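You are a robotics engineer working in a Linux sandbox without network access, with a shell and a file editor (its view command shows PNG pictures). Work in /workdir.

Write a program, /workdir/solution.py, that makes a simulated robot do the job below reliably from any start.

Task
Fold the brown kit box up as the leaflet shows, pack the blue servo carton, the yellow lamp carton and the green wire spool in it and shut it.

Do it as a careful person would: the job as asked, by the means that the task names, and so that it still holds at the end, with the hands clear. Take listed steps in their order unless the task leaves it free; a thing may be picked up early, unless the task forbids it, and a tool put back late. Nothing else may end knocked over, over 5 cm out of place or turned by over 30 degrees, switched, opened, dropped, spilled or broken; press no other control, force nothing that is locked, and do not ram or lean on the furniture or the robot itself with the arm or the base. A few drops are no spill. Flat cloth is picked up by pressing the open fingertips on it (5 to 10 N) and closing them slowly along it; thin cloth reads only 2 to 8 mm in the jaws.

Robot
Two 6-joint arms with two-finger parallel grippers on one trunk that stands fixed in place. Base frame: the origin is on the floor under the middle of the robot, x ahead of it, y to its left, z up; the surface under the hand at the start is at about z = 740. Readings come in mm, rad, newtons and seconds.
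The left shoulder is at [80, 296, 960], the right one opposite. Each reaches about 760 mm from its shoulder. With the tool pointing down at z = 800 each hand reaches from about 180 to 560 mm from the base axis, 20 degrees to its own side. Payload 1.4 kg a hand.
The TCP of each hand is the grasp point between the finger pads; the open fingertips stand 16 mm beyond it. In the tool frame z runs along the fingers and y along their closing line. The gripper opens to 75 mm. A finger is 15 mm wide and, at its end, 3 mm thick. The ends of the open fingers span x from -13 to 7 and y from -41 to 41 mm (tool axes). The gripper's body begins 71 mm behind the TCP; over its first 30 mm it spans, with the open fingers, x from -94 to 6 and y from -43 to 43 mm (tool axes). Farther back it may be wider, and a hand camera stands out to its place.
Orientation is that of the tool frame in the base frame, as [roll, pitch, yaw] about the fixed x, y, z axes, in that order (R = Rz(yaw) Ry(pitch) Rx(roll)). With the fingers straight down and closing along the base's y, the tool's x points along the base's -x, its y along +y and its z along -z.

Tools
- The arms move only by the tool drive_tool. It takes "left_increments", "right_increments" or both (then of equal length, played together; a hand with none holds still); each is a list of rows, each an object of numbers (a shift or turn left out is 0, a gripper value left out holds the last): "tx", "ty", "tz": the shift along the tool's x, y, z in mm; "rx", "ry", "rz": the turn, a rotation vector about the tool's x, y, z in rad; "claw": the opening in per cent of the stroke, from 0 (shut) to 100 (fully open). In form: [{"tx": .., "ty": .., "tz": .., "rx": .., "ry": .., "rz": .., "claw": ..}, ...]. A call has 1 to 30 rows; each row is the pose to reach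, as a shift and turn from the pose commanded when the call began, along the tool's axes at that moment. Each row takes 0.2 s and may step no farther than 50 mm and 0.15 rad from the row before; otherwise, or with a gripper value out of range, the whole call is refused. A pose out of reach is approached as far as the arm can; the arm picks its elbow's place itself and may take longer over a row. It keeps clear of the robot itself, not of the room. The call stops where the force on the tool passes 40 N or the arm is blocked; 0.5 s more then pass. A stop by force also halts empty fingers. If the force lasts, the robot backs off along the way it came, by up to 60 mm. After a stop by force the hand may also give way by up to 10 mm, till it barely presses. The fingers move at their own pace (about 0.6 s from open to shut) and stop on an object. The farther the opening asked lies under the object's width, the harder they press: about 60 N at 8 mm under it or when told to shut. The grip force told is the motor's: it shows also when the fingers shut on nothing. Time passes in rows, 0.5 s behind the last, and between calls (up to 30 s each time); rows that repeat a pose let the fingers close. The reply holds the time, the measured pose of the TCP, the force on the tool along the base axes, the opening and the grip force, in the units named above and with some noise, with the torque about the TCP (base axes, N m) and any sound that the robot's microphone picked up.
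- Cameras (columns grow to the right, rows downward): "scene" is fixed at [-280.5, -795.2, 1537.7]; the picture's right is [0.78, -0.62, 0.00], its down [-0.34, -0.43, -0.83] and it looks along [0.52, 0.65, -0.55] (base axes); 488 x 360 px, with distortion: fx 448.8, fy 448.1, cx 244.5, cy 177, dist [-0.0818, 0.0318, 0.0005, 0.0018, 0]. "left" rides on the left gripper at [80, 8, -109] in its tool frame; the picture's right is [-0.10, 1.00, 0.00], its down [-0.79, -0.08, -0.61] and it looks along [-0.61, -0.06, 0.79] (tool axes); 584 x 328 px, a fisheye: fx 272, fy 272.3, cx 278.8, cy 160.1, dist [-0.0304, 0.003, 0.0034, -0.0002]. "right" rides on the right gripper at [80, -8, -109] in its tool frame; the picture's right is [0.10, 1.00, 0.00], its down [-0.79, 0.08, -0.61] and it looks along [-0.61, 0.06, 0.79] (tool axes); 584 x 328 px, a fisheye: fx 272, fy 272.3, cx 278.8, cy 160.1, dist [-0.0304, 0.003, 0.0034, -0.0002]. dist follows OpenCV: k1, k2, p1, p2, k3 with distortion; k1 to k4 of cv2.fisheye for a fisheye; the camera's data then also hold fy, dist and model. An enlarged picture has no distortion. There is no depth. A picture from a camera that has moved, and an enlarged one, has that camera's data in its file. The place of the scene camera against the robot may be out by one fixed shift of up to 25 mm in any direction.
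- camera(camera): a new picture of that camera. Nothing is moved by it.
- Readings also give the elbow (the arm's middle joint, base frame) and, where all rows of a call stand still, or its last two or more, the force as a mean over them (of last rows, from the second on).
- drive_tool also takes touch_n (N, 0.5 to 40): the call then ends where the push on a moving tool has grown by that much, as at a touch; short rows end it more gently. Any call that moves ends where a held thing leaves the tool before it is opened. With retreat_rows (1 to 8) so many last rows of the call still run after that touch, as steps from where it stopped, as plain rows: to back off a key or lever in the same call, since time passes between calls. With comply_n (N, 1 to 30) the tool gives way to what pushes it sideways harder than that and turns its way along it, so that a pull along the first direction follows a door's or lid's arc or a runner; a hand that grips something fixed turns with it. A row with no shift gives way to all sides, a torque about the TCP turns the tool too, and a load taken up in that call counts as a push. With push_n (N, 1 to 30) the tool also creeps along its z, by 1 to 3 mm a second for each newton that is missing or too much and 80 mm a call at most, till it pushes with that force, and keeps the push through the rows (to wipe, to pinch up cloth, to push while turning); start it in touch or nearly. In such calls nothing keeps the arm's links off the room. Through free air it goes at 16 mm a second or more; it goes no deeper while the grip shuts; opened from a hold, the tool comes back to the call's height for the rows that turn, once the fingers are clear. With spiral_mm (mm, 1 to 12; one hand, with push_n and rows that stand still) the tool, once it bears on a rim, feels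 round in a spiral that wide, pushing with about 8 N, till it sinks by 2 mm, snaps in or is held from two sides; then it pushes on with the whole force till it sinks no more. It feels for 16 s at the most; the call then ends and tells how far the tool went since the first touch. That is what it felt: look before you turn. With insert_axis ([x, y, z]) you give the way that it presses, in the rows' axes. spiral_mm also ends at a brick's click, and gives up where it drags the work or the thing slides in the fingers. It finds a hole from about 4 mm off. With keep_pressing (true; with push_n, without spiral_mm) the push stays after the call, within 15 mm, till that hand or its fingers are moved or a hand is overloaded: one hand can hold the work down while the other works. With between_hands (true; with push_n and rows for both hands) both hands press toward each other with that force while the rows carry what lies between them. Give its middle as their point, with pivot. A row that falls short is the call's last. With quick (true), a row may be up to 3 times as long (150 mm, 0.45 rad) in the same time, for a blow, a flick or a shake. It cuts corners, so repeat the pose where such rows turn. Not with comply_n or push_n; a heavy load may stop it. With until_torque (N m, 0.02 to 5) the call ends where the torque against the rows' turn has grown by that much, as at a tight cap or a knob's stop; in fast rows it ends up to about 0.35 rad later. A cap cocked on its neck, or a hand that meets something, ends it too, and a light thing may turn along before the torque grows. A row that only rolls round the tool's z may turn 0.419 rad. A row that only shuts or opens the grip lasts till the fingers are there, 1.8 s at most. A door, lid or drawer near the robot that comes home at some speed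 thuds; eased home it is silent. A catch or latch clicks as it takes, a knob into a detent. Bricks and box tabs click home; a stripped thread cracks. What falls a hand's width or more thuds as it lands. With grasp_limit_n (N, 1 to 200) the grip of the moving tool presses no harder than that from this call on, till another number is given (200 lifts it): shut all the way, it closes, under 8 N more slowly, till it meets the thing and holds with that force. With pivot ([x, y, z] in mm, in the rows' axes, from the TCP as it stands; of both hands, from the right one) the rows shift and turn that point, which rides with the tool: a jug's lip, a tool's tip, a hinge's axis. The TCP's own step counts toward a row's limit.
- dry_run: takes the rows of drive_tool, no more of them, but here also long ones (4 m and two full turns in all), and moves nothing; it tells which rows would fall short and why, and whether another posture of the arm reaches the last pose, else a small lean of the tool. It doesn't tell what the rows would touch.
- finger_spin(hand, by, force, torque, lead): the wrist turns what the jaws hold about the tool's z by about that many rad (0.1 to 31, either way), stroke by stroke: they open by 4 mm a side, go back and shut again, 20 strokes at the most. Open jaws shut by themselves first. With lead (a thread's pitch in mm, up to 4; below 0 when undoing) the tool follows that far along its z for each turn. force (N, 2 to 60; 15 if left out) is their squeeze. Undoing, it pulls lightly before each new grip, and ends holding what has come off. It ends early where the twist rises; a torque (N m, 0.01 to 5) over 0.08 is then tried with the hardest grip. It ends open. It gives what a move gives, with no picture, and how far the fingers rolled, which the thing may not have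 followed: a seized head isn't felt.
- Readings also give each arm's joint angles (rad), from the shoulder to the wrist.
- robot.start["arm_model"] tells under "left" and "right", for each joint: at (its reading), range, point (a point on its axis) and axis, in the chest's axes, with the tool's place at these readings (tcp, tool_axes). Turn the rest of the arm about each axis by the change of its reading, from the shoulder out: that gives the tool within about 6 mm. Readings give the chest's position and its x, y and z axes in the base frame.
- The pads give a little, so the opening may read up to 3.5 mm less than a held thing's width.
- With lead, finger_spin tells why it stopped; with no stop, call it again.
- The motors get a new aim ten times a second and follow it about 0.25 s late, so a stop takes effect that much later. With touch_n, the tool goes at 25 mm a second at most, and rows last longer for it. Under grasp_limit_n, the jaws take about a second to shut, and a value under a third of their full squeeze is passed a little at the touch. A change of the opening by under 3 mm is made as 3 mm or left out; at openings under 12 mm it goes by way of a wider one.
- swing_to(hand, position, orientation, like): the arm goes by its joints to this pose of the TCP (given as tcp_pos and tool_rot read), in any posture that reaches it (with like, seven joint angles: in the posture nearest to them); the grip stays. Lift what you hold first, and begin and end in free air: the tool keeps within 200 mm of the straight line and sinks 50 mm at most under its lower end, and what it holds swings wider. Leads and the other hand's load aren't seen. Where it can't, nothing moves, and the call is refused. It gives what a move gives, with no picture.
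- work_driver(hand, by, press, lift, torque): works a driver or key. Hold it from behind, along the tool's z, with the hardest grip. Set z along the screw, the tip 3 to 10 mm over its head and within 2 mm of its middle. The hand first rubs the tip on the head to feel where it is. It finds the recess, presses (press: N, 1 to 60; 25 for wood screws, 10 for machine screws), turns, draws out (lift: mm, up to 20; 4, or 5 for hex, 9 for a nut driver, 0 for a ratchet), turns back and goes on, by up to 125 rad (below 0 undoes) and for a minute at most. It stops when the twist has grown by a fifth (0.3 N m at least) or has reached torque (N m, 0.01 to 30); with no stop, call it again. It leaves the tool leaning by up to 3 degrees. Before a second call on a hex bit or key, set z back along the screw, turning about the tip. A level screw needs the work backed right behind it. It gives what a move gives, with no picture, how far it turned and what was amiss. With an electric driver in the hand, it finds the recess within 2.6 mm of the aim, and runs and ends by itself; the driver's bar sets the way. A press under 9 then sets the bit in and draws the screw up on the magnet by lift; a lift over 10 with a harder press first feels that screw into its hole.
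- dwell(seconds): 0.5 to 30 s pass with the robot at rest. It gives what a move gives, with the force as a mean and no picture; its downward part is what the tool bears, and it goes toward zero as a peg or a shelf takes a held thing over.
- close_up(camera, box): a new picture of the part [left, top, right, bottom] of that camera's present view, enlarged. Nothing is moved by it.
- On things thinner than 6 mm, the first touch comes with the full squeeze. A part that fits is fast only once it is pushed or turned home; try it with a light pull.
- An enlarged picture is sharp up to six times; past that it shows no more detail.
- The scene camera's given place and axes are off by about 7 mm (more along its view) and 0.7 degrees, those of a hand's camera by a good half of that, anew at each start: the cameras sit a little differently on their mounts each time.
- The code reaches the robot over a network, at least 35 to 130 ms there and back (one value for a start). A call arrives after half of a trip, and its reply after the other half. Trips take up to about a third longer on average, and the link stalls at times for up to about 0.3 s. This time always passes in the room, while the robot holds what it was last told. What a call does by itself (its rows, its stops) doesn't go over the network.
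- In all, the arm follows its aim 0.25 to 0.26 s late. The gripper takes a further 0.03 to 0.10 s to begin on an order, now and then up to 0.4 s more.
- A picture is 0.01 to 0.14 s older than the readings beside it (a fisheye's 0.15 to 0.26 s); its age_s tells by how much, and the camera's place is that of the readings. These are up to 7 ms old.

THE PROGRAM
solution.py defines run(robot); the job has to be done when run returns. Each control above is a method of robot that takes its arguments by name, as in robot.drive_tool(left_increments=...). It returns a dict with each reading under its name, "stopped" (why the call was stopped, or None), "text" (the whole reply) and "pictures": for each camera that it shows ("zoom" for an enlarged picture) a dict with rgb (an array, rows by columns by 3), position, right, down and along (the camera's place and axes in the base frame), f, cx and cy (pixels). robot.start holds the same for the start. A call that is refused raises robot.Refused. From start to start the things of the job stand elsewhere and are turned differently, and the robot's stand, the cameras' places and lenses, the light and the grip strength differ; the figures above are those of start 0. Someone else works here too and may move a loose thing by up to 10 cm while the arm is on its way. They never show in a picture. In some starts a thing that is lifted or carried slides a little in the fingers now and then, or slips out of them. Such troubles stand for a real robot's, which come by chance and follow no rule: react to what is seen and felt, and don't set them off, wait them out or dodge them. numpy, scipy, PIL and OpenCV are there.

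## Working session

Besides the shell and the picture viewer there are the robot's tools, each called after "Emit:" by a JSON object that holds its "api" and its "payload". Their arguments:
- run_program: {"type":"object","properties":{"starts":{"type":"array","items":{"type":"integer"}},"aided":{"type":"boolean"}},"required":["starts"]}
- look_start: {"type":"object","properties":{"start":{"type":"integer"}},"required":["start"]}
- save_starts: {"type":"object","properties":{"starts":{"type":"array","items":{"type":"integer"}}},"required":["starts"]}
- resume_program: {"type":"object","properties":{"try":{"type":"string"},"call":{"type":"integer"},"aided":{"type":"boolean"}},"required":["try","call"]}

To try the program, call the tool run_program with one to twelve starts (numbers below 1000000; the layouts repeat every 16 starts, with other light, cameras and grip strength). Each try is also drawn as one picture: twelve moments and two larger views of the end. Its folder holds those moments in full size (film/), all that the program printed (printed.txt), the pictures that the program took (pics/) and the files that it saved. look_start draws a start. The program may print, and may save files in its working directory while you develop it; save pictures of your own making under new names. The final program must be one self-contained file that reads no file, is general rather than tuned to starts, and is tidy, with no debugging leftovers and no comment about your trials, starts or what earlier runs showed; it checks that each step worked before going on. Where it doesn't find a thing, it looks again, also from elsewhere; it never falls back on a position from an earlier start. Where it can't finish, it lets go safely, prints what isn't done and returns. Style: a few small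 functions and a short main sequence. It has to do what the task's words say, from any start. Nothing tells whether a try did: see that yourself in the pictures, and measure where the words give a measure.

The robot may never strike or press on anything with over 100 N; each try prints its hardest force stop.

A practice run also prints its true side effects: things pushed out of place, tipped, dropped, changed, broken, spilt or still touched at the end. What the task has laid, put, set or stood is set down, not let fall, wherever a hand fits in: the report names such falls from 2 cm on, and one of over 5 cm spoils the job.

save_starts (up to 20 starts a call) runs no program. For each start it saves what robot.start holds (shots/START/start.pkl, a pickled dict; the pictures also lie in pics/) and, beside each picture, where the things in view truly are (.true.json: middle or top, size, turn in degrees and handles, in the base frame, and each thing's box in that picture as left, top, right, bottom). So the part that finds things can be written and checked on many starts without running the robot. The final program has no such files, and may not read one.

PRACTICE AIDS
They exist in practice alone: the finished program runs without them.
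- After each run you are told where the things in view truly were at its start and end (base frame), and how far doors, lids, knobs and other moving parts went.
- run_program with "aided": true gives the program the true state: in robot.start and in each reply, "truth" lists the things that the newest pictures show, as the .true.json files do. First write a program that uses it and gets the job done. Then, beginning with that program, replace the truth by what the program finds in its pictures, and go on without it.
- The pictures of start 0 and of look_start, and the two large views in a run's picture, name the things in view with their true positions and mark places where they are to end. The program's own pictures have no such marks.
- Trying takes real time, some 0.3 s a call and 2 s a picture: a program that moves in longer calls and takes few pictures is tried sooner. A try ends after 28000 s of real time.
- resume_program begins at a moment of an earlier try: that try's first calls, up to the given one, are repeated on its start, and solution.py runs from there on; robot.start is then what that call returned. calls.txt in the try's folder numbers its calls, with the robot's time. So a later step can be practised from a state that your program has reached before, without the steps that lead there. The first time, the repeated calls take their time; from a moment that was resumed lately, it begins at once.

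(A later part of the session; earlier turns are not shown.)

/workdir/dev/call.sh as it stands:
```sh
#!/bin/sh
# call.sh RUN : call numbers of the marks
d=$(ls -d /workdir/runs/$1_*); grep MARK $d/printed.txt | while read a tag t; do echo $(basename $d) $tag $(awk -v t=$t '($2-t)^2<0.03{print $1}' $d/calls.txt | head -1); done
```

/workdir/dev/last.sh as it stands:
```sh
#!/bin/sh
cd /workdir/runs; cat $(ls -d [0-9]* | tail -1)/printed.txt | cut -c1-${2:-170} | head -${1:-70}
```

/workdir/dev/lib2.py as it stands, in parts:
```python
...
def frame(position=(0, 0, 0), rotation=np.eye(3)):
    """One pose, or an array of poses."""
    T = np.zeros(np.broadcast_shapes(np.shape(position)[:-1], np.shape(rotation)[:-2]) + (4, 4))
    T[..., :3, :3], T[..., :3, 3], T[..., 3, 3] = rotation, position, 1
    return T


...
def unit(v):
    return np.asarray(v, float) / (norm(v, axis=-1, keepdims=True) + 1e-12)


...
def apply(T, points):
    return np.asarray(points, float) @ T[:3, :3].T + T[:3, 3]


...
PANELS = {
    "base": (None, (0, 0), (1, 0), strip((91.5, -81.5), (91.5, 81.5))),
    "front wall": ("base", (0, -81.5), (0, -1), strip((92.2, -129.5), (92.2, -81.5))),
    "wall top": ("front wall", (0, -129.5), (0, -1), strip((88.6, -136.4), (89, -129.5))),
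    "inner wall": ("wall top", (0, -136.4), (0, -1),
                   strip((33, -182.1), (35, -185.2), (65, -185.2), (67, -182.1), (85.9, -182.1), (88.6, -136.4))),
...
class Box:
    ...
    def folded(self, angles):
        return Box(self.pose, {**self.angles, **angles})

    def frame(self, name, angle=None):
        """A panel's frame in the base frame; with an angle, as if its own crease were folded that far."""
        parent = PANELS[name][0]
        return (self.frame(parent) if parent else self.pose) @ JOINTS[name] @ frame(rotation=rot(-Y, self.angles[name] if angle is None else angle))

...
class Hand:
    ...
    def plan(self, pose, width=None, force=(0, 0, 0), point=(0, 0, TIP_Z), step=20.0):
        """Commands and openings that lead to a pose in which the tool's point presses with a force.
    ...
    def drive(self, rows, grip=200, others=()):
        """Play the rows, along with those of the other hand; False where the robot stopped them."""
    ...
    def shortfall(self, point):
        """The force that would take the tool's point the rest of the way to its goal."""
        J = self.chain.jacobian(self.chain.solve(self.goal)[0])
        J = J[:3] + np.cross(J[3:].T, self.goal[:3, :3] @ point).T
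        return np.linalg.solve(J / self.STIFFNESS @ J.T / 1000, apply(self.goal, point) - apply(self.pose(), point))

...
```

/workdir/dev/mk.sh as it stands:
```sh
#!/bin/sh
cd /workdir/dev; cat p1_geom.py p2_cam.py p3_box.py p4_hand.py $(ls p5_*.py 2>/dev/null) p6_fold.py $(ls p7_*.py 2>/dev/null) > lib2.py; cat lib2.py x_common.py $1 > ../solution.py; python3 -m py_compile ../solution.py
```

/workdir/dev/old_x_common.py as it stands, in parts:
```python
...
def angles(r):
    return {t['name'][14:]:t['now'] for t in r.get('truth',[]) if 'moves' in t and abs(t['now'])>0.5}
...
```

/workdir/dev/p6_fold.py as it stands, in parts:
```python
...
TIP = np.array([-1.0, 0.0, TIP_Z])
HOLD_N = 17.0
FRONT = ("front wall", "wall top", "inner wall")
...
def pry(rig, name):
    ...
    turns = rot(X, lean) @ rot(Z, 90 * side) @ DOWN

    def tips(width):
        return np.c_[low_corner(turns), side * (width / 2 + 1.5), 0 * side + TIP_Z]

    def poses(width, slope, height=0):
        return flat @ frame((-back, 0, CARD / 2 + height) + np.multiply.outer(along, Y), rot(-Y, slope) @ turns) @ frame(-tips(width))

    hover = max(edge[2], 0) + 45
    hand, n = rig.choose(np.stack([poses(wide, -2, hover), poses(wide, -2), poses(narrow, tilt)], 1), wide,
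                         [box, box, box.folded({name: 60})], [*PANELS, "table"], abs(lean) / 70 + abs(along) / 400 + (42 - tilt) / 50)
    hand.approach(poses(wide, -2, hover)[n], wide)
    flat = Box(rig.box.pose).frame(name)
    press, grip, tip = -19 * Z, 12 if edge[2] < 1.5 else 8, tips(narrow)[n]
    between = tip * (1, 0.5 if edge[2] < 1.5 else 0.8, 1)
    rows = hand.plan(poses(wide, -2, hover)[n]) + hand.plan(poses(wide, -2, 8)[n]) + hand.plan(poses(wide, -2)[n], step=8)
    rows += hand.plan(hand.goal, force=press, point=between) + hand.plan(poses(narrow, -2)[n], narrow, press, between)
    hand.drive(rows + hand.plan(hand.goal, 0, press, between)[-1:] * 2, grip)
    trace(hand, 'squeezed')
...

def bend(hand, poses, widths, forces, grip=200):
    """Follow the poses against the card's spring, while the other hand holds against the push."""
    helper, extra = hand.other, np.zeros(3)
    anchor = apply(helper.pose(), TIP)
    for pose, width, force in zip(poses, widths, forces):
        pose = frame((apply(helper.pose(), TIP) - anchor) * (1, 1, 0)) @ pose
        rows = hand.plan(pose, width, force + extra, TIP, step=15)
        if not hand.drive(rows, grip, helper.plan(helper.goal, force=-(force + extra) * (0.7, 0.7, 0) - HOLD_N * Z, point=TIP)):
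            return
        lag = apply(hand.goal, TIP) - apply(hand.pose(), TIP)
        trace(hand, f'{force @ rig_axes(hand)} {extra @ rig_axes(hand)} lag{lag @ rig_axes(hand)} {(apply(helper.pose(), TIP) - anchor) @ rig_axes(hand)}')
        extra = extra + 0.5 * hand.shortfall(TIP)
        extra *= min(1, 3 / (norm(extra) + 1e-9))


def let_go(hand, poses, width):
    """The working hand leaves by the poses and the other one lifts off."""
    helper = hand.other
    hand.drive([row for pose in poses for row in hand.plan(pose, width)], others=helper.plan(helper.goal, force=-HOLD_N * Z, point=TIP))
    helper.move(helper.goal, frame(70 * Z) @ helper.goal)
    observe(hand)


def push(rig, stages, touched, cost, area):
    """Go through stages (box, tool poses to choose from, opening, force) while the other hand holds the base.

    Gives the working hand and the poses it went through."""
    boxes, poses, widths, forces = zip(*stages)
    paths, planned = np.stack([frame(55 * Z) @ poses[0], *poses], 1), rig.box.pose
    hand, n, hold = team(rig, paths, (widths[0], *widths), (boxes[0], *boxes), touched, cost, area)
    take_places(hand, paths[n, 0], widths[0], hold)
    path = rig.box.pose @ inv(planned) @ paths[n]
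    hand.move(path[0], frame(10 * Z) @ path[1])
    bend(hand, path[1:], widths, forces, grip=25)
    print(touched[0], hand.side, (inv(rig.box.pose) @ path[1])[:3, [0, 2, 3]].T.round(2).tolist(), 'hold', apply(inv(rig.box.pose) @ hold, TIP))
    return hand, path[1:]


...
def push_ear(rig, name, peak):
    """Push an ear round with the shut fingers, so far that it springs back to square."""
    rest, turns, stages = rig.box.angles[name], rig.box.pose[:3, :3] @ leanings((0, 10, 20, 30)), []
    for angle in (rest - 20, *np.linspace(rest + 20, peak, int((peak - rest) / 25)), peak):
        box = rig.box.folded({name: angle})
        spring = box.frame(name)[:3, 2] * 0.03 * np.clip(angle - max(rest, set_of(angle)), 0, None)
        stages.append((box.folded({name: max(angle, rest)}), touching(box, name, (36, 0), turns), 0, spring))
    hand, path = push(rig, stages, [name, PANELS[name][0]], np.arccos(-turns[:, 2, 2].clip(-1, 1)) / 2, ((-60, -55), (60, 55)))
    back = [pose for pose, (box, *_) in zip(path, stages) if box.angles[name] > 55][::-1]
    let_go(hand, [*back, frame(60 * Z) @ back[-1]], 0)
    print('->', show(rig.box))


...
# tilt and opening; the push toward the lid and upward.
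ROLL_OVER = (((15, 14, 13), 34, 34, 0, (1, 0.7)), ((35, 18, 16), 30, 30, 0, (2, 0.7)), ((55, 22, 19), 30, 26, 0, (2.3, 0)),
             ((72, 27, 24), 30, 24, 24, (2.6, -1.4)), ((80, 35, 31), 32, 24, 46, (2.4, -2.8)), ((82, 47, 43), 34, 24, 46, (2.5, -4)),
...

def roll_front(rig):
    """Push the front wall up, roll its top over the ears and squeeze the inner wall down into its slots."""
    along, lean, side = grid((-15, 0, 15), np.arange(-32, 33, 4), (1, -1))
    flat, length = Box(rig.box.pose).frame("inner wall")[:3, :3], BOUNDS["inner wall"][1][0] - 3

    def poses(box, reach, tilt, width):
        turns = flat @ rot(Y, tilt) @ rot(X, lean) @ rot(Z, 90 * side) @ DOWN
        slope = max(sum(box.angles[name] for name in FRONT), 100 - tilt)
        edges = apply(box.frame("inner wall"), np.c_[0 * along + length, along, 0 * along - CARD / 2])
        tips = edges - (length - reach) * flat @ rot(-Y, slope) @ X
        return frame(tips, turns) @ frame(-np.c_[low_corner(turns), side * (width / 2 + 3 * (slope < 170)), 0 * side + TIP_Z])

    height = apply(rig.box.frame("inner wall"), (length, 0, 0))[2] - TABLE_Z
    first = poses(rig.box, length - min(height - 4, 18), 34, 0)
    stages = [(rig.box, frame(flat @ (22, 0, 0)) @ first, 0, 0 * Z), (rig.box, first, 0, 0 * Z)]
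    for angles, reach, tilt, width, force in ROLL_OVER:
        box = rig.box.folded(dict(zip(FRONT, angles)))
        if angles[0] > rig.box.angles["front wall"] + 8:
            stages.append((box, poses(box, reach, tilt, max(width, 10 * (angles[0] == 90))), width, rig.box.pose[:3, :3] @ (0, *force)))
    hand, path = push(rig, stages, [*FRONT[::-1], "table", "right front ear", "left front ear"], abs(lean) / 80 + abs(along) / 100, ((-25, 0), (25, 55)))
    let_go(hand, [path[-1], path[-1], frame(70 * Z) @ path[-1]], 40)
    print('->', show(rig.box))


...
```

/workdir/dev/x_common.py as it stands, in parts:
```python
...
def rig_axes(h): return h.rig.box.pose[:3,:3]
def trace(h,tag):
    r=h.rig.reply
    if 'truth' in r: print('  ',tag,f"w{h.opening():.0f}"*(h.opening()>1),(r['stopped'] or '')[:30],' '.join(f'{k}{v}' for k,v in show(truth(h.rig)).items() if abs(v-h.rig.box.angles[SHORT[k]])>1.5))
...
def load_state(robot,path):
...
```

Emit:
{"api": "resume_program", "payload": {"try": "033_start2", "call": 162, "aided": true}}

```text
start 2: the program ran to its end; ended at 507 s after 125 calls; force stops 0; side effects: kit box inner is still touched; picture: runs/034_start2/film.png
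truly, at the start (base frame, mm): brown kit box middle [414.0, -106.0, 741.0], turned -162.0 degrees; blue servo carton middle [397.0, 198.0, 751.0], turned -97.0 degrees; brown kit box inside top [414.0, -108.0, 743.0], turned -162.0 degrees; yellow lamp carton middle [583.0, 174.0, 750.0], turned 151.0 degrees; green wire spool middle [484.0, 276.0, 751.0], turned 77.0 degrees; brown kit box right front ear middle [271.0, -38.0, 741.0], turned to -0.0 degrees (shut 90.0, open 0.0); brown kit box right side middle [303.0, -141.0, 741.0], turned to 0.0 degrees (shut 90.0, open 0.0); brown kit box front wall middle [382.0, -5.0, 741.0], turned to -0.0 degrees (shut 90.0, open 0.0); brown kit box wall top middle [374.0, 21.0, 741.0], turned to -0.0 degrees (shut 90.0, open 0.0); brown kit box inner wall middle [366.0, 47.0, 741.0], turned to 0.0 degrees (shut 90.0, open 0.0); brown kit box right back ear middle [335.0, -241.0, 741.0], turned to 0.0 degrees (shut 90.0, open 0.0); brown kit box back wall middle [446.0, -207.0, 741.0], turned to -0.0 degrees (shut 90.0, open 0.0); brown kit box left front ear middle [492.0, 31.0, 741.0], turned to -0.0 degrees (shut 90.0, open 0.0); brown kit box left side middle [524.0, -71.0, 741.0], turned to 0.0 degrees (shut 90.0, open 0.0); brown kit box right lid wing middle [376.0, -338.0, 741.0], turned to 0.0 degrees (shut 90.0, open 0.0); brown kit box left back ear middle [556.0, -172.0, 741.0], turned to 0.0 degrees (shut 90.0, open 0.0)
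truly, at the end (base frame, mm): brown kit box middle [402.0, -156.0, 741.0], turned -153.0 degrees; blue servo carton middle [397.0, 198.0, 751.0], turned -97.0 degrees; brown kit box inside top [403.0, -158.0, 743.0], turned -153.0 degrees; yellow lamp carton middle [583.0, 174.0, 750.0], turned 151.0 degrees; green wire spool middle [484.0, 276.0, 751.0], turned 77.0 degrees; brown kit box inner wall middle [374.0, -99.0, 812.0], turned to 4.3 degrees (shut 90.0, open 0.0); brown kit box wall top middle [366.0, -83.0, 792.0], turned to 40.3 degrees (shut 90.0, open 0.0); brown kit box front wall middle [365.0, -82.0, 766.0], turned to 87.9 degrees (shut 90.0, open 0.0); brown kit box right back ear middle [367.0, -267.0, 775.0], turned to 78.4 degrees (shut 90.0, open 0.0); brown kit box left front ear middle [440.0, -56.0, 777.0], turned to 101.8 degrees (shut 90.0, open 0.0); brown kit box right side middle [309.0, -202.0, 762.0], turned to 60.3 degrees (shut 90.0, open 0.0); brown kit box right front ear middle [299.0, -126.0, 777.0], turned to 101.8 degrees (shut 90.0, open 0.0); brown kit box back wall middle [449.0, -251.0, 742.0], turned to 0.1 degrees (shut 90.0, open 0.0); brown kit box left back ear middle [511.0, -195.0, 775.0], turned to 78.2 degrees (shut 90.0, open 0.0); brown kit box left side middle [495.0, -110.0, 763.0], turned to 60.5 degrees (shut 90.0, open 0.0); brown kit box lid middle [494.0, -341.0, 742.0], turned to -0.1 degrees (shut 90.0, open 0.0)
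truly, parts that move: brown kit box right front ear turns from 90 (shut) to 0 (open) degrees: -0 at the start, -5.9 to 157.8 on the way, 101.8 at the end; brown kit box right side turns from 90 (shut) to 0 (open) degrees: 0 at the start, 0 to 140.8 on the way, 60.3 at the end; brown kit box front wall turns from 90 (shut) to 0 (open) degrees: -0 at the start, -0.3 to 116.1 on the way, 87.9 at the end; brown kit box wall top turns from 90 (shut) to 0 (open) degrees: -0 at the start, -0 to 68.4 on the way, 40.3 at the end; brown kit box inner wall turns from 90 (shut) to 0 (open) degrees: 0 at the start, -1.1 to 13.9 on the way, 4.3 at the end; brown kit box right back ear turns from 90 (shut) to 0 (open) degrees: 0 at the start, -5.9 to 150.7 on the way, 78.4 at the end; brown kit box back wall turns from 90 (shut) to 0 (open) degrees: -0 at the start, -2.5 to 0.3 on the way, 0.1 at the end; brown kit box left front ear turns from 90 (shut) to 0 (open) degrees: -0 at the start, -6 to 157.6 on the way, 101.8 at the end
] [ 1.   0.3 -0.3] lag[ 5.2 -0.9 -2.5] [-0.  -0.5 -0.2]   ls80 lfe150
left front ear left [[1.0, -0.0, -0.0], [-0.0, 0.17, -0.98], [-123.26, -109.04, 35.09]] hold [50.2  2.8  5. ]
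-> {'rs': 69, 'rfe': 78, 'rbe': 79, 'ls': 78, 'lfe': 79, 'lbe': 79}
MARK ears 416.2
   squeezed w70  
   tilted w46  wt5 ls92 lfe118
pry inner wall right along 0.0 lean -6 side -1 tilt 42 -> {'wt': 5, 'rs': 69, 'rfe': 78, 'rbe': 79, 'ls': 78, 'lfe': 79, 'lbe': 79}
   squeezed w68  
   tilted w54  wt44 iw14
pry inner wall right along 6.666666666666665 lean -6 side -1 tilt 42 -> {'wt': 16, 'rs': 69, 'rfe': 78, 'rbe': 79, 'ls': 78, 'lfe': 68, 'lbe': 79}
   squeezed w70  
   tilted w46  wt53 iw11
pry inner wall right along 0.0 lean -6 side -1 tilt 42 -> {'wt': 26, 'iw': 2, 'rs': 69, 'rfe': 77, 'rbe': 78, 'ls': 78, 'lfe': 66, 'lbe': 78}
MARK pried 471.8
team 0.1
   [0. 0. 0.] [0. 0. 0.] lag[-2.1  0.8  0.9] [-0.  0.  0.]   
   [0. 0. 0.] [-0.2 -0.2  0.2] lag[ 0.6 -0.2 -0. ] [-0.1  0.1  0.1]   
   [-0.   1.   0.7] [-0.1 -0.2  0.3] lag[ 1.  -4.1 -2.7] [-0.2 -0.9 -0.1]   fw8 wt35 iw4
   [-0.   2.   0.7] [-0.2 -0.6  0.4] lag[-0.2  2.5  1. ] [-0.3 -1.  -0. ]   fw18 wt47 iw8
   [-0.   2.3  0. ] [-0.1 -0.3  0.2] lag[-1.   4.4  2.5] [-0.3 -1.3 -0.1]   fw35 wt55 iw10
   [-0.   2.6 -1.4] [-0.1  0.1  0.1] lag[-0.9 -4.3 -1.9] [ 0.1 -1.6 -0.2] w23  fw60 wt56 iw10 ls73 lfe78
   [-0.   2.4 -2.8] [-0.3 -0.3  0.2] lag[ 0.5 -7.7 -5.1] [-0.2 -1.3 -0. ] w46  fw74 wt57 iw11 rfe89 ls72 lfe87
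   [-0.   2.5 -4. ] [-0.3 -0.8  0.1] lag[  0.7 -10.4  -9.7] [-0.1 -1.3 -0.1] w46  fw87 wt57 iw11 rs72 rfe108 ls75 lfe105
   [-0.  4. -4.] [-0.4 -1.2 -0.5] lag[ -0.1  -7.4 -16.1] [-0.  -1.4 -0. ] w44  fw96 wt53 iw10 rs75 rfe121 ls75 lfe122
   [-0.  5. -4.] [-0.4 -0.4 -2.8] lag[ -1.2 -11.9 -26. ] [ 0.6 -2.1 -0.4] w40  fw101 wt52 iw12 rs73 rfe143 ls72 lfe134
   [-0.  6. -3.] [-0.2  0.2 -3. ] lag[ -0.8 -19.4 -33.2] [ 0.1 -2.7 -0.2] w31  fw106 wt59 iw7 rfe151 ls68 lfe151
   [-0.  6. -1.] [-0.1  0.1 -3. ] lag[ -1.2 -23.1 -37.5] [-0.3 -2.5 -0. ] w21  fw109 wt60 iw6 rs65 rfe152 ls65 lfe152
   [-0.  6.  0.] [-0.  -0.1 -3. ] lag[ -1.1 -26.5 -38.8] [-0.3 -2.5 -0. ]   fw112 wt59 iw4 rs60 rfe153 ls60 lfe153
   [-0.  6. -6.] [-0.  -0.2 -3. ] lag[ -1.1 -30.5 -35.5] [ 1.4 -2.8 -1.1]   fw116 wt68 iw4 rs56 rfe158 ls56 lfe158
inner wall left [[1.0, 0.0, 0.0], [-0.0, 0.56, -0.83], [-14.0, -202.85, 19.99]] hold [22.2 38.4  5. ]
-> {'fw': 88, 'wt': 40, 'iw': 4, 'rs': 60, 'rfe': 102, 'rbe': 78, 'ls': 60, 'lfe': 102, 'lbe': 78}
MARK end 506.5
```

```bash
cd /workdir; ls runs/034_start2 runs/034_start2/film runs/034_start2/pics | head -80; dev/call.sh 034; dev/last.sh 70 200 | head -50
```

```text
runs/034_start2:
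calls.txt
ears.pkl
end.pkl
film
film.png
log.pkl
pics
pried.pkl
printed.txt
solution.py

runs/034_start2/film:
00_42s.png
01_69s.png
02_97s.png
03_121s.png
04_147s.png
05_180s.png
06_219s.png
07_259s.png
08_304s.png
09_361s.png
10_431s.png
11_507s.png

runs/034_start2/pics:
201_right.json
201_right.png
214_right.json
214_right.png
221_right.json
221_right.png
234_right.json
234_right.png
241_right.json
241_right.png
253_right.json
253_right.png
261_left.json
261_left.png
274_left.json
274_left.png
279_right.json
279_right.png
285_right.json
285_right.png
288_right.json
288_right.png
293_right.json
293_right.png
297_right.json
297_right.png
302_right.json
302_right.png
309_left.json
309_left.png
328_left.json
328_left.png
034_start2 ears 236
034_start2 pried 262
034_start2 end 287
team 0.65
   [0. 0. 0.] [0. 0. 0.] lag[-2.5 -0.8 -0. ] [-0.   0.1  0.1]   
   [-0.5 -0.2  0.1] [-0.2 -0.2  0. ] lag[-2.2  2.5 -1.3] [1.3 0.5 0. ]   rs83 rbe7
   [-0.5 -0.7  0.1] [-0.3  0.  -0.2] lag[-1.3  1.7  1.4] [ 1.4  0.2 -0.1]   rs92 rbe31
   [-0.1 -1.2  0. ] [-0.4  0.3  0.4] lag[-2.9 -0.4  1.3] [ 1.3  0.7 -0. ]   rs87 rbe79
   [ 0.7 -1.4 -0.2] [-0.6  0.3  0.8] lag[ 0.   2.2 -1.4] [0.9 0.2 0.2]   rs73 rbe115
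   [ 1.6 -1.1 -0.4] [-0.6  0.5  0.5] lag[-6.4  1.5 -1. ] [-0.2  0.1  0. ]   rs69 rbe151
   [ 1.6 -1.1 -0.4] [-1.   0.6  0.5] lag[-4.4  2.  -1.5] [ 1.9 -0.1 -0.3]   rs69 rbe147
right back ear right [[-0.03, -0.98, 0.17], [0.3, -0.17, -0.94], [125.29, 105.9, 32.28]] hold [-15.7 -39.8   5. ]
-> {'rs': 69, 'rfe': 78, 'rbe': 80, 'ls': 78}
team 0.83
   [0. 0. 0.] [0. 0. 0.] lag[-1.1  1.1  0. ] [0. 0. 0.]   
   [ 0.5 -0.2  0.1] [-0.1  0.1 -0. ] lag[-0.1  1.3  0.2] [-1.  -0.3 -0.1]   ls86 lbe9
   [ 0.5 -0.7  0.1] [-0.   0.2  0. ] lag[ 5.3 -0.9  1.9] [-0.8 -0.2 -0.1]   ls96 lbe20
   [ 0.1 -1.2  0. ] [0.4 0.2 0.6] lag[ 16.5 -13.2  -1.7] [-0.9 -1.1 -0.5]   bw-2 l2 ls98 lbe27
   [-0.7 -1.4 -0.1] [ 1.3 -0.8  0.7] lag[ 26.9 -18.6  -8.1] [-1.3 -3.4 -0. ]   bw-2 l2 ls96 lbe36
   [-1.6 -1.1 -0.3] [ 2.1 -2.1 -0.2] lag[ 33.6 -15.3  -9.9] [-1.2 -7.9 -0.9]   ls94 lbe44
   [-1.6 -1.1 -0.3] [ 2.2 -2.  -0.7] lag[ 34.4 -19.   -9.8] [-0.2 -7.9 -1. ]   ls93 lbe46
left back ear right [[-0.0, -1.0, -0.0], [0.0, 0.0, -1.0], [-126.0, 104.52, 35.11]] hold [ 56.4 -48.    5. ]
-> {'rs': 69, 'rfe': 78, 'rbe': 79, 'ls': 78, 'lbe': 21}
team 0.87
   [0. 0. 0.] [0. 0. 0.] lag[-0.7  0.5  0.7] [-0.  0.  0.]   
   [ 0.4 -0.4  0.1] [-0.   0.   0.1] lag[0.4 1.3 0.6] [-0.3  0.   0.1]   ls85 lbe34
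   [ 0.4 -1.   0.1] [0.1 0.1 0.2] lag[3.5 1.6 0.4] [-0.6  0.1 -0.1]   ls91 lbe45
   [-0.1 -1.3 -0. ] [0.3 0.2 0.5] lag[ 5.   0.  -1.9] [-0.1  0.  -0.2]   ls90 lbe73
   [-0.8 -1.4 -0.2] [0.6 0.3 0.3] lag[ 6.2 -0.4 -3.4] [-0.1 -0.2 -0.1]   ls90 lbe113
   [-1.6 -1.1 -0.3] [ 0.8  0.3 -0.1] lag[ 9.8 -4.  -5.9] [ 0.3 -0.1  0. ]   ls86 lbe150
   [-1.6 -1.1 -0.3] [ 1.1  0.  -0.8] lag[ 4.2  0.6 -2.4] [-0.2 -0.2 -0.1]   ls82 lbe147
left back ear right [[0.49, 0.86, -0.15], [-0.15, -0.09, -0.98], [-113.33, 116.9, 36.86]] hold [ 49.  -42.7   5. ]
-> {'rs': 69, 'rfe': 78, 'rbe': 79, 'ls': 78, 'lbe': 79}
team 0.87
   [0. 0. 0.] [0. 0. 0.] lag[-2.5  0.2  0.7] [-0.1 -0.1  0. ]   
   [0.5 0.2 0.1] [-0.2 -0.1  0.1] lag[ 1.6 -2.3  0.5] [ 0.2 -0.2 -0. ]   ls83 lfe10
   [0.5 0.7 0.1] [-0.1 -0.3  0.4] lag[ 2.7 -0.4  3. ] [ 0.3 -0.2  0. ]   ls88 lfe36
   [0.1 1.2 0. ] [ 0.1 -0.5  1. ] lag[ 1.7 -1.3 -1.4] [ 0.3 -0.2 -0. ]   ls83 lfe80
   [-0.7  1.4 -0.1] [ 0.2 -0.5  0.9] lag[ 3.6  0.7 -2.7] [-0.1 -0.2 -0. ]   ls81 lfe110
   [-1.6  1.1 -0.4] [ 0.5 -0.2  0.3] lag[ 6.5  3.6 -2.1] [-0.2 -0.4 -0.2]   ls80 lfe148
   [-1.6  1.1 -0.4] [ 1.   0.3 -0.3] lag[ 5.2 -0.9 -2.5] [-0.  -0.5 -0.2]   ls80 lfe150
left front ear left [[1.0, -0.0, -0.0], [-0.0, 0.17, -0.98], [-123.26, -109.04, 35.09]] hold [50.2  2.8  5. ]
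-> {'rs': 69, 'rfe': 78, 'rbe': 79, 'ls': 78, 'lfe': 79, 'lbe': 79}
MARK ears 416.2
   squeezed w70  
   tilted w46  wt5 ls92 lfe118
pry inner wall right along 0.0 lean -6 side -1 tilt 42 -> {'wt': 5, 'rs': 69, 'rfe': 78, 'rbe': 79, 'ls': 78, 'lfe': 79, 'lbe': 79}
   squeezed w68  
   tilted w54  wt44 iw14
pry inner wall right along 6.666666666666665 lean -6 side -1 tilt 42 -> {'wt': 16, 'rs': 69, 'rfe': 78, 'rbe': 79, 'ls': 78, 'lfe': 68, 'lbe': 79}
   squeezed w70  
   tilted w46  wt53 iw11
pry inner wall right along 0.0 lean -6 side -1 tilt 42 -> {'wt': 26, 'iw': 2, 'rs': 69, 'rfe': 77, 'rbe': 78, 'ls': 78, 'lfe': 66, 'lbe': 78}
```

View /workdir/runs/034_start2/film.png

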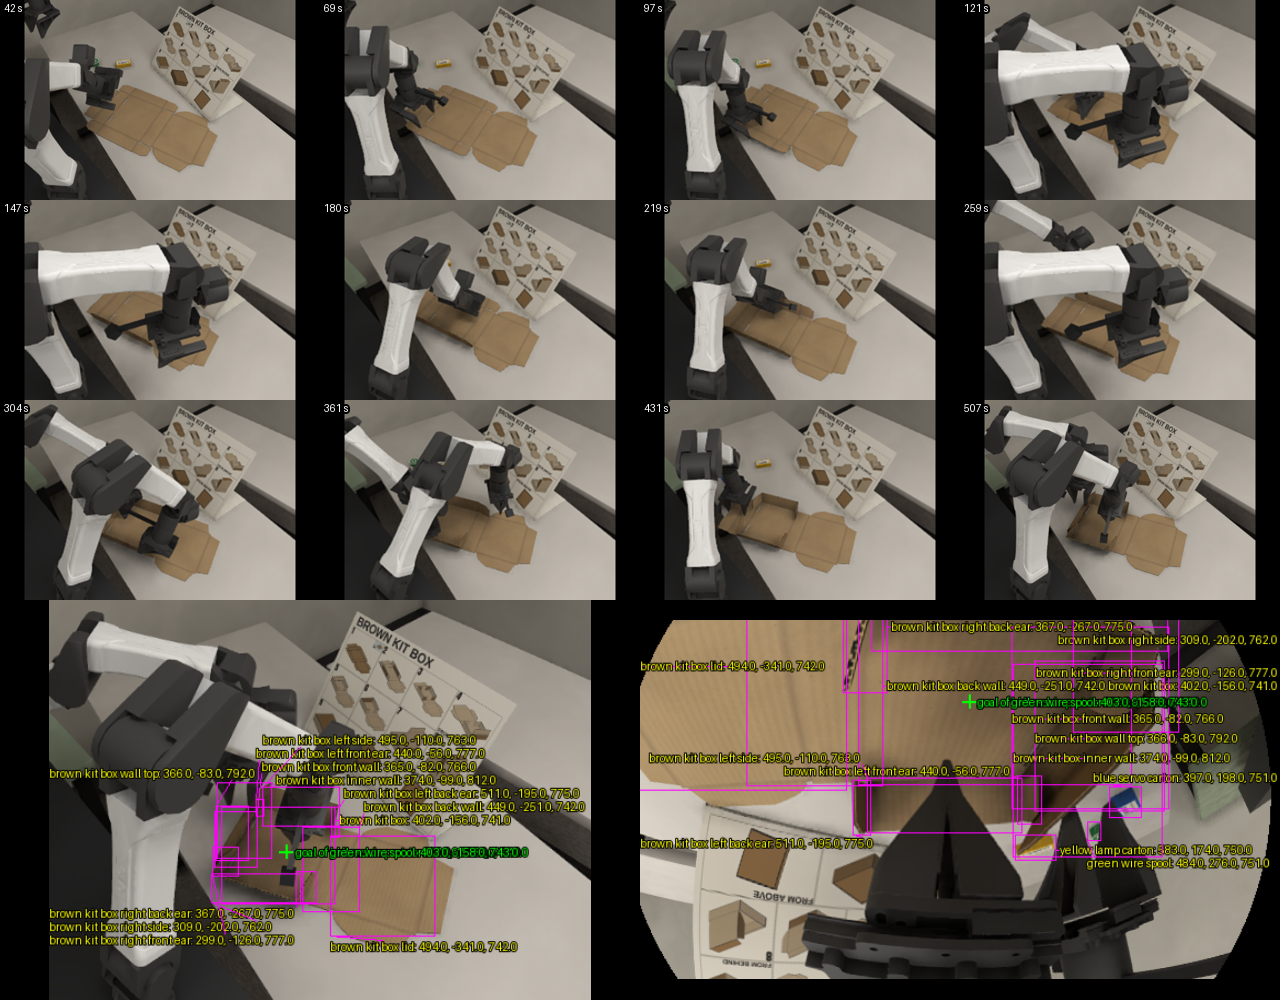

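```bash
cd /workdir/dev
cat > /tmp/w.py <<'E'
import numpy as np
def d(a): a=np.radians(a); return np.array([-np.cos(a),np.sin(a)])
for (f,w,i),r,t in (((35,55,10),32,34),((52,62,12),32,36),((62,74,14),32,38),((68,88,17),32,36),((78,90,19),32,26),((87,90,24),33,15),((90,90,36),34,7),((90,90,50),35,3),((90,90,64),36,0),((90,90,78),37,0),((90,90,90),38,0)):
    top=np.array([0,1.5])+48*d(f); p=top+6.9*d(f+w)+r*d(f+w+i)+1.5*d(f+w+i-90)
    t=np.radians(t); a=np.array([np.sin(t),-np.cos(t)]); c=np.array([np.cos(t),np.sin(t)])
    W=np.array([0,1.5])+np.linspace(0,49.5,100)[:,None]*d(f)+1.5*d(f-90)
    ok=(W-p)@a<=0
    print((f,w,i),p.round(),'corner above tip',round(-(W[-1]-p)@a,1),'width',((p-W[ok])@c).max().round(1) if ok.any() else None)
E
python3 /tmp/w.py
```

```text
(35, 55, 10) [-35.  68.] corner above tip -28.9 width None
(52, 62, 12) [-9. 72.] corner above tip -13.3 width None
(62, 74, 14) [ 9. 66.] corner above tip 4.0 width 40.7
(68, 88, 17) [20. 54.] corner above tip 17.5 width 40.8
(78, 90, 19) [29. 47.] corner above tip 19.7 width 40.3
(87, 90, 24) [36. 39.] corner above tip 21.4 width 40.0
(90, 90, 36) [35. 31.] corner above tip 24.6 width 37.0
(90, 90, 50) [31. 24.] corner above tip 29.0 width 32.1
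(90, 90, 64) [24. 18.] corner above tip 33.2 width 25.5
(90, 90, 78) [16. 14.] corner above tip 37.4 width 17.6
(90, 90, 90) [ 8. 12.] corner above tip 39.5 width 9.9
```

```bash
cd /workdir/dev; python3 - <<'E'
s=open('p6_fold.py').read()
old=s[s.index('def bend('):s.index('def let_go(')]
new='''def bend(hand, poses, widths, forces, most):
    """Follow the poses against the card's spring, adding force up to the most where the hand falls short.

    The other hand holds against the push."""
    helper, extra = hand.other, np.zeros(3)
    anchor = apply(helper.pose(), TIP)
    for pose, width, force in zip(poses, widths, forces):
        for _ in range(3):
            rows = hand.plan(frame((apply(helper.pose(), TIP) - anchor) * (1, 1, 0)) @ pose, width, force + extra, TIP, step=15)
            if not hand.drive(rows, 25, helper.plan(helper.goal, force=-(force + extra) * (0.7, 0.7, 0) - HOLD_N * Z, point=TIP)):
                return
            lag = apply(hand.goal, TIP) - apply(hand.pose(), TIP)
            trace(hand, f'{force @ rig_axes(hand)} {extra @ rig_axes(hand)} lag{lag @ rig_axes(hand)} {(apply(helper.pose(), TIP) - anchor) @ rig_axes(hand)}')
            extra = extra + 0.7 * hand.shortfall(TIP)
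            extra *= min(1, most / (norm(extra) + 1e-9))
            if norm(lag) < 6 or norm(extra) > 0.99 * most:
                break


'''
s=s.replace(old,new)
s=s.replace("def push(rig, stages, touched, cost, area):","def push(rig, stages, touched, cost, area, most):").replace("bend(hand, path[1:], widths, forces, grip=25)","bend(hand, path[1:], widths, forces, most)")
s=s.replace("""    hand, path = push(rig, stages, [name, PANELS[name][0]], np.arccos(-turns[:, 2, 2].clip(-1, 1)) / 2, ((-60, -55), (60, 55)))""",
"""    inward = unit(4 * rig.box.frame(name, 45)[:3, 2] * (1, 1, 0) - 10 * Z)
    hand, path = push(rig, stages, [name, PANELS[name][0]], norm(turns[:, :, 2] - inward, axis=1), ((-60, -55), (60, 55)), 3)""")
old=s[s.index('ROLL_OVER = '):s.index('def roll_front')]
new='''ROLL_OVER = (((8, 35, 4), 34, 34, 0, (1, 0.7)), ((18, 47, 8), 33, 34, 0, (1.5, 0.7)), ((35, 55, 10), 32, 34, 20, (2, 0)),
             ((52, 62, 12), 32, 36, 50, (2.3, -1)), ((62, 74, 14), 32, 38, 50, (2, -2)), ((68, 88, 17), 32, 36, 46, (2, -4)),
             ((78, 90, 19), 32, 26, 41, (2.5, -5)), ((87, 90, 24), 33, 15, 40, (2.5, -6)), ((90, 90, 36), 34, 7, 37, (1.5, -7)),
             ((90, 90, 50), 35, 3, 32, (0.5, -7)), ((90, 90, 64), 36, 0, 25, (0, -7)), ((90, 90, 78), 37, 0, 17, (0, -5)),
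             ((90, 90, 90), 38, 0, 0, (0, -3)))


'''
s=s.replace(old,new)
s=s.replace("""        if angles[0] > rig.box.angles["front wall"] + 8:""","""        if sum(angles) > sum(rig.box.angles[name] for name in FRONT) + 8:""")
s=s.replace("((-25, 0), (25, 55)))","((-25, 0), (25, 60)), 8)")
s=s.replace("""[box, box, box.folded({name: 60})], [*PANELS, "table"],""","""[box, box, box.folded({name: 60})], lying,""")
s=s.replace("""    hover = max(edge[2], 0) + 45
""","""    hover = max(edge[2], 0) + 45
    lying = ["table", name, *(panel for panel in PANELS if box.frame(panel)[2, 2] > 0.7)]
""")
open('p6_fold.py','w').write(s)
E
cat > x15.py <<'E'
def main(robot):
    rig=load_state(robot,'034_start2/pried.pkl')
    roll_front(rig)
E
./mk.sh x15.py
```

```text
(no output)
```

Emit:
{"api": "resume_program", "payload": {"try": "034_start2", "call": 262, "aided": true}}

```text
start 2: the program ran to its end; ended at 520 s after 35 calls; force stops 0; side effects: kit box inner is still touched; picture: runs/035_start2/film.png
truly, at the start (base frame, mm): brown kit box middle [414.0, -106.0, 741.0], turned -162.0 degrees; blue servo carton middle [397.0, 198.0, 751.0], turned -97.0 degrees; brown kit box inside top [414.0, -108.0, 743.0], turned -162.0 degrees; yellow lamp carton middle [583.0, 174.0, 750.0], turned 151.0 degrees; green wire spool middle [484.0, 276.0, 751.0], turned 77.0 degrees; brown kit box right front ear middle [271.0, -38.0, 741.0], turned to -0.0 degrees (shut 90.0, open 0.0); brown kit box right side middle [303.0, -141.0, 741.0], turned to 0.0 degrees (shut 90.0, open 0.0); brown kit box front wall middle [382.0, -5.0, 741.0], turned to -0.0 degrees (shut 90.0, open 0.0); brown kit box wall top middle [374.0, 21.0, 741.0], turned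 to -0.0 degrees (shut 90.0, open 0.0); brown kit box inner wall middle [366.0, 47.0, 741.0], turned to 0.0 degrees (shut 90.0, open 0.0); brown kit box right back ear middle [335.0, -241.0, 741.0], turned to 0.0 degrees (shut 90.0, open 0.0); brown kit box back wall middle [446.0, -207.0, 741.0], turned to -0.0 degrees (shut 90.0, open 0.0); brown kit box left front ear middle [492.0, 31.0, 741.0], turned to -0.0 degrees (shut 90.0, open 0.0); brown kit box left side middle [524.0, -71.0, 741.0], turned to 0.0 degrees (shut 90.0, open 0.0); brown kit box right lid wing middle [376.0, -338.0, 741.0], turned to 0.0 degrees (shut 90.0, open 0.0); brown kit box left back ear middle [556.0, -172.0, 741.0], turned to 0.0 degrees (shut 90.0, open 0.0)
truly, at the end (base frame, mm): brown kit box middle [402.0, -157.0, 741.0], turned -154.0 degrees; blue servo carton middle [397.0, 198.0, 751.0], turned -97.0 degrees; brown kit box inside top [403.0, -159.0, 743.0], turned -154.0 degrees; yellow lamp carton middle [583.0, 174.0, 750.0], turned 151.0 degrees; green wire spool middle [484.0, 276.0, 751.0], turned 77.0 degrees; brown kit box inner wall middle [370.0, -92.0, 809.0], turned to 3.8 degrees (shut 90.0, open 0.0); brown kit box wall top middle [361.0, -74.0, 790.0], turned to 60.0 degrees (shut 90.0, open 0.0); brown kit box front wall middle [363.0, -78.0, 765.0], turned to 73.2 degrees (shut 90.0, open 0.0); brown kit box left front ear middle [428.0, -55.0, 771.0], turned to 85.2 degrees (shut 90.0, open 0.0); brown kit box right back ear middle [376.0, -264.0, 770.0], turned to 78.4 degrees (shut 90.0, open 0.0); brown kit box right side middle [316.0, -200.0, 765.0], turned to 77.9 degrees (shut 90.0, open 0.0); brown kit box right front ear middle [306.0, -116.0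, 771.0], turned to 86.2 degrees (shut 90.0, open 0.0); brown kit box back wall middle [449.0, -252.0, 742.0], turned to 0.1 degrees (shut 90.0, open 0.0); brown kit box left back ear middle [503.0, -201.0, 770.0], turned to 78.2 degrees (shut 90.0, open 0.0); brown kit box left side middle [489.0, -115.0, 765.0], turned to 78.4 degrees (shut 90.0, open 0.0); brown kit box lid middle [494.0, -342.0, 742.0], turned to -0.1 degrees (shut 90.0, open 0.0)
truly, parts that move: brown kit box right front ear turns from 90 (shut) to 0 (open) degrees: -0 at the start, -0 to 145.9 on the way, 86.2 at the end; brown kit box right side turns from 90 (shut) to 0 (open) degrees: 0 at the start, 0 to 91.9 on the way, 77.9 at the end; brown kit box front wall turns from 90 (shut) to 0 (open) degrees: -0 at the start, -0.3 to 87.8 on the way, 73.2 at the end; brown kit box wall top turns from 90 (shut) to 0 (open) degrees: -0 at the start, -0 to 86.4 on the way, 60 at the end; brown kit box inner wall turns from 90 (shut) to 0 (open) degrees: 0 at the start, -1.1 to 13.9 on the way, 3.8 at the end; brown kit box right back ear turns from 90 (shut) to 0 (open) degrees: 0 at the start, -0.8 to 150.7 on the way, 78.4 at the end; brown kit box back wall turns from 90 (shut) to 0 (open) degrees: -0 at the start, -2.5 to 0.2 on the way, 0.1 at the end; brown kit box left front ear turns from 90 (shut) to 0 (open) degrees: -0 at the start, -0.8 to 150.5 on the way, 85.2 at the end
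.1 -0.4  0.5] lag[ 0.1 -3.  -2.1] [-0.3 -1.1  0.2]   fw7 wt35 iw4
   [-0.   1.5  0.7] [-0.2 -0.8  0.6] lag[-0.3  3.1  1.5] [-0.2 -1.3  0.1]   fw13 wt46 iw8
   [-0.  2.  0.] [-0.2 -0.1  0.1] lag[-1.1  6.8  4.9] [-0.7 -1.9 -0.1] w20  fw22 wt60 iw12
   [-0.  2.  0.] [-0.1  0.8 -0. ] lag[-1.5  3.1  1.9] [ 0.  -1.9 -0.1] w20  fw25 wt59 iw11
   [-0.   2.3 -1. ] [-0.2  1.4 -0.3] lag[ 0.9 -9.2 -6.7] [-0.2 -2.6  0.1] w50  fw51 wt62 iw12 ls73 lfe74
   [-0.   2.3 -1. ] [-0.3 -0.1  0.1] lag[ 2.2 -9.2 -7.2] [-0.7 -1.9  0.1] w50  fw51 wt62 iw11 ls73 lfe74
   [-0.   2.3 -1. ] [-0.3 -1.3  0.3] lag[ 1.1 -8.2 -6.5] [-0.6 -1.8  0.2] w50  fw50 wt63 iw11 ls73 lfe74
   [-0.  2. -2.] [-0.4 -2.4  0.5] lag[-0.3  2.2 -1.4] [-0.4 -1.6  0.1] w50  fw46 wt85 iw11 rfe81 ls73 lfe78
   [-0.  2. -4.] [-0.4 -0.9 -0.9] lag[-0.2 -2.7 -6.4] [-0.6 -1.6  0.2] w48  fw62 wt86 iw11 rs72 rfe106 ls75 lfe102
   [-0.  2. -4.] [-0.5  0.1 -2.6] lag[ 0.1 -4.8 -5.7] [-0.5 -2.2 -0. ] w46  fw65 wt86 iw11 rs73 rfe110 lfe106
   [-0.  2. -4.] [-0.6  0.1 -3.2] lag[ 0.8 -5.8 -5.7] [-0.3 -2.4 -0.1] w46  fw65 wt86 iw11 rs74 rfe110 lfe106
   [-0.   2.5 -5. ] [-0.6 -0.3 -3.5] lag[ 0.4 -4.8 -5.6] [-0.3 -2.1 -0. ] w42  fw79 wt86 iw10 rs82 rfe130 ls83 lfe125
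   [-0.   2.5 -5. ] [-0.6 -0.3 -4.3] lag[ 0.3 -5.2 -5.9] [-0.5 -2.2 -0. ] w42  fw79 wt86 iw10 rs82 rfe131 ls83 lfe126
   [-0.   2.5 -5. ] [-0.7 -0.3 -5.1] lag[ 0.2 -5.6 -6. ] [-0.5 -2.1 -0. ] w42  fw79 wt86 iw10 rs82 rfe131 ls83 lfe126
   [-0.   2.5 -6. ] [-0.8 -0.3 -5.9] lag[-0.9 -5.2 -9.1] [-0.4 -2.  -0.1] w41  fw87 wt86 iw10 rs92 rfe146 ls91 lfe139
   [-0.   2.5 -6. ] [-0.9  0.  -7.6] lag[-0.7 -5.6 -9.5] [-0.5 -2.2 -0. ] w41  fw87 wt86 iw10 rs92 rfe146 ls91 lfe139
   [-0.   1.5 -7. ] [-0.9  0.3 -7.9] lag[ -1.4  -5.1 -18.2] [-0.5 -1.9 -0.2] w40  fw88 wt86 iw10 rs92 rfe146 ls91 lfe140
   [-0.   0.5 -7. ] [-0.8  0.8 -7.9] lag[ -1.7  -6.9 -25.5] [-0.7 -1.8 -0. ] w40  fw88 wt86 iw10 rs92 rfe146 ls91 lfe140
   [ 0.  0. -7.] [-0.6  1.  -7.9] lag[ -2.2  -9.2 -30. ] [-0.2 -1.2 -0.2] w40  fw88 wt86 iw10 rs92 rfe146 ls91 lfe140
   [ 0.  0. -5.] [-0.5  0.9 -7.9] lag[ -1.2 -12.9 -35.3] [-0.6 -1.5 -0.1] w38  fw88 wt86 iw10 rs92 rfe146 ls91 lfe139
   [ 0.  0. -3.] [-0.3  0.8 -8. ] lag[ -1.5 -15.3 -37.1] [-0.5 -1.6 -0.1] w36  fw88 wt86 iw10 rs92 rfe146 ls91 lfe139
inner wall left [[1.0, 0.04, -0.06], [-0.07, 0.56, -0.83], [-19.87, -203.06, 20.3]] hold [22.2 41.9  5. ]
-> {'fw': 74, 'wt': 60, 'iw': 4, 'rs': 78, 'rfe': 86, 'rbe': 78, 'ls': 78, 'lfe': 85, 'lbe': 78}
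MARK end 519.7
```

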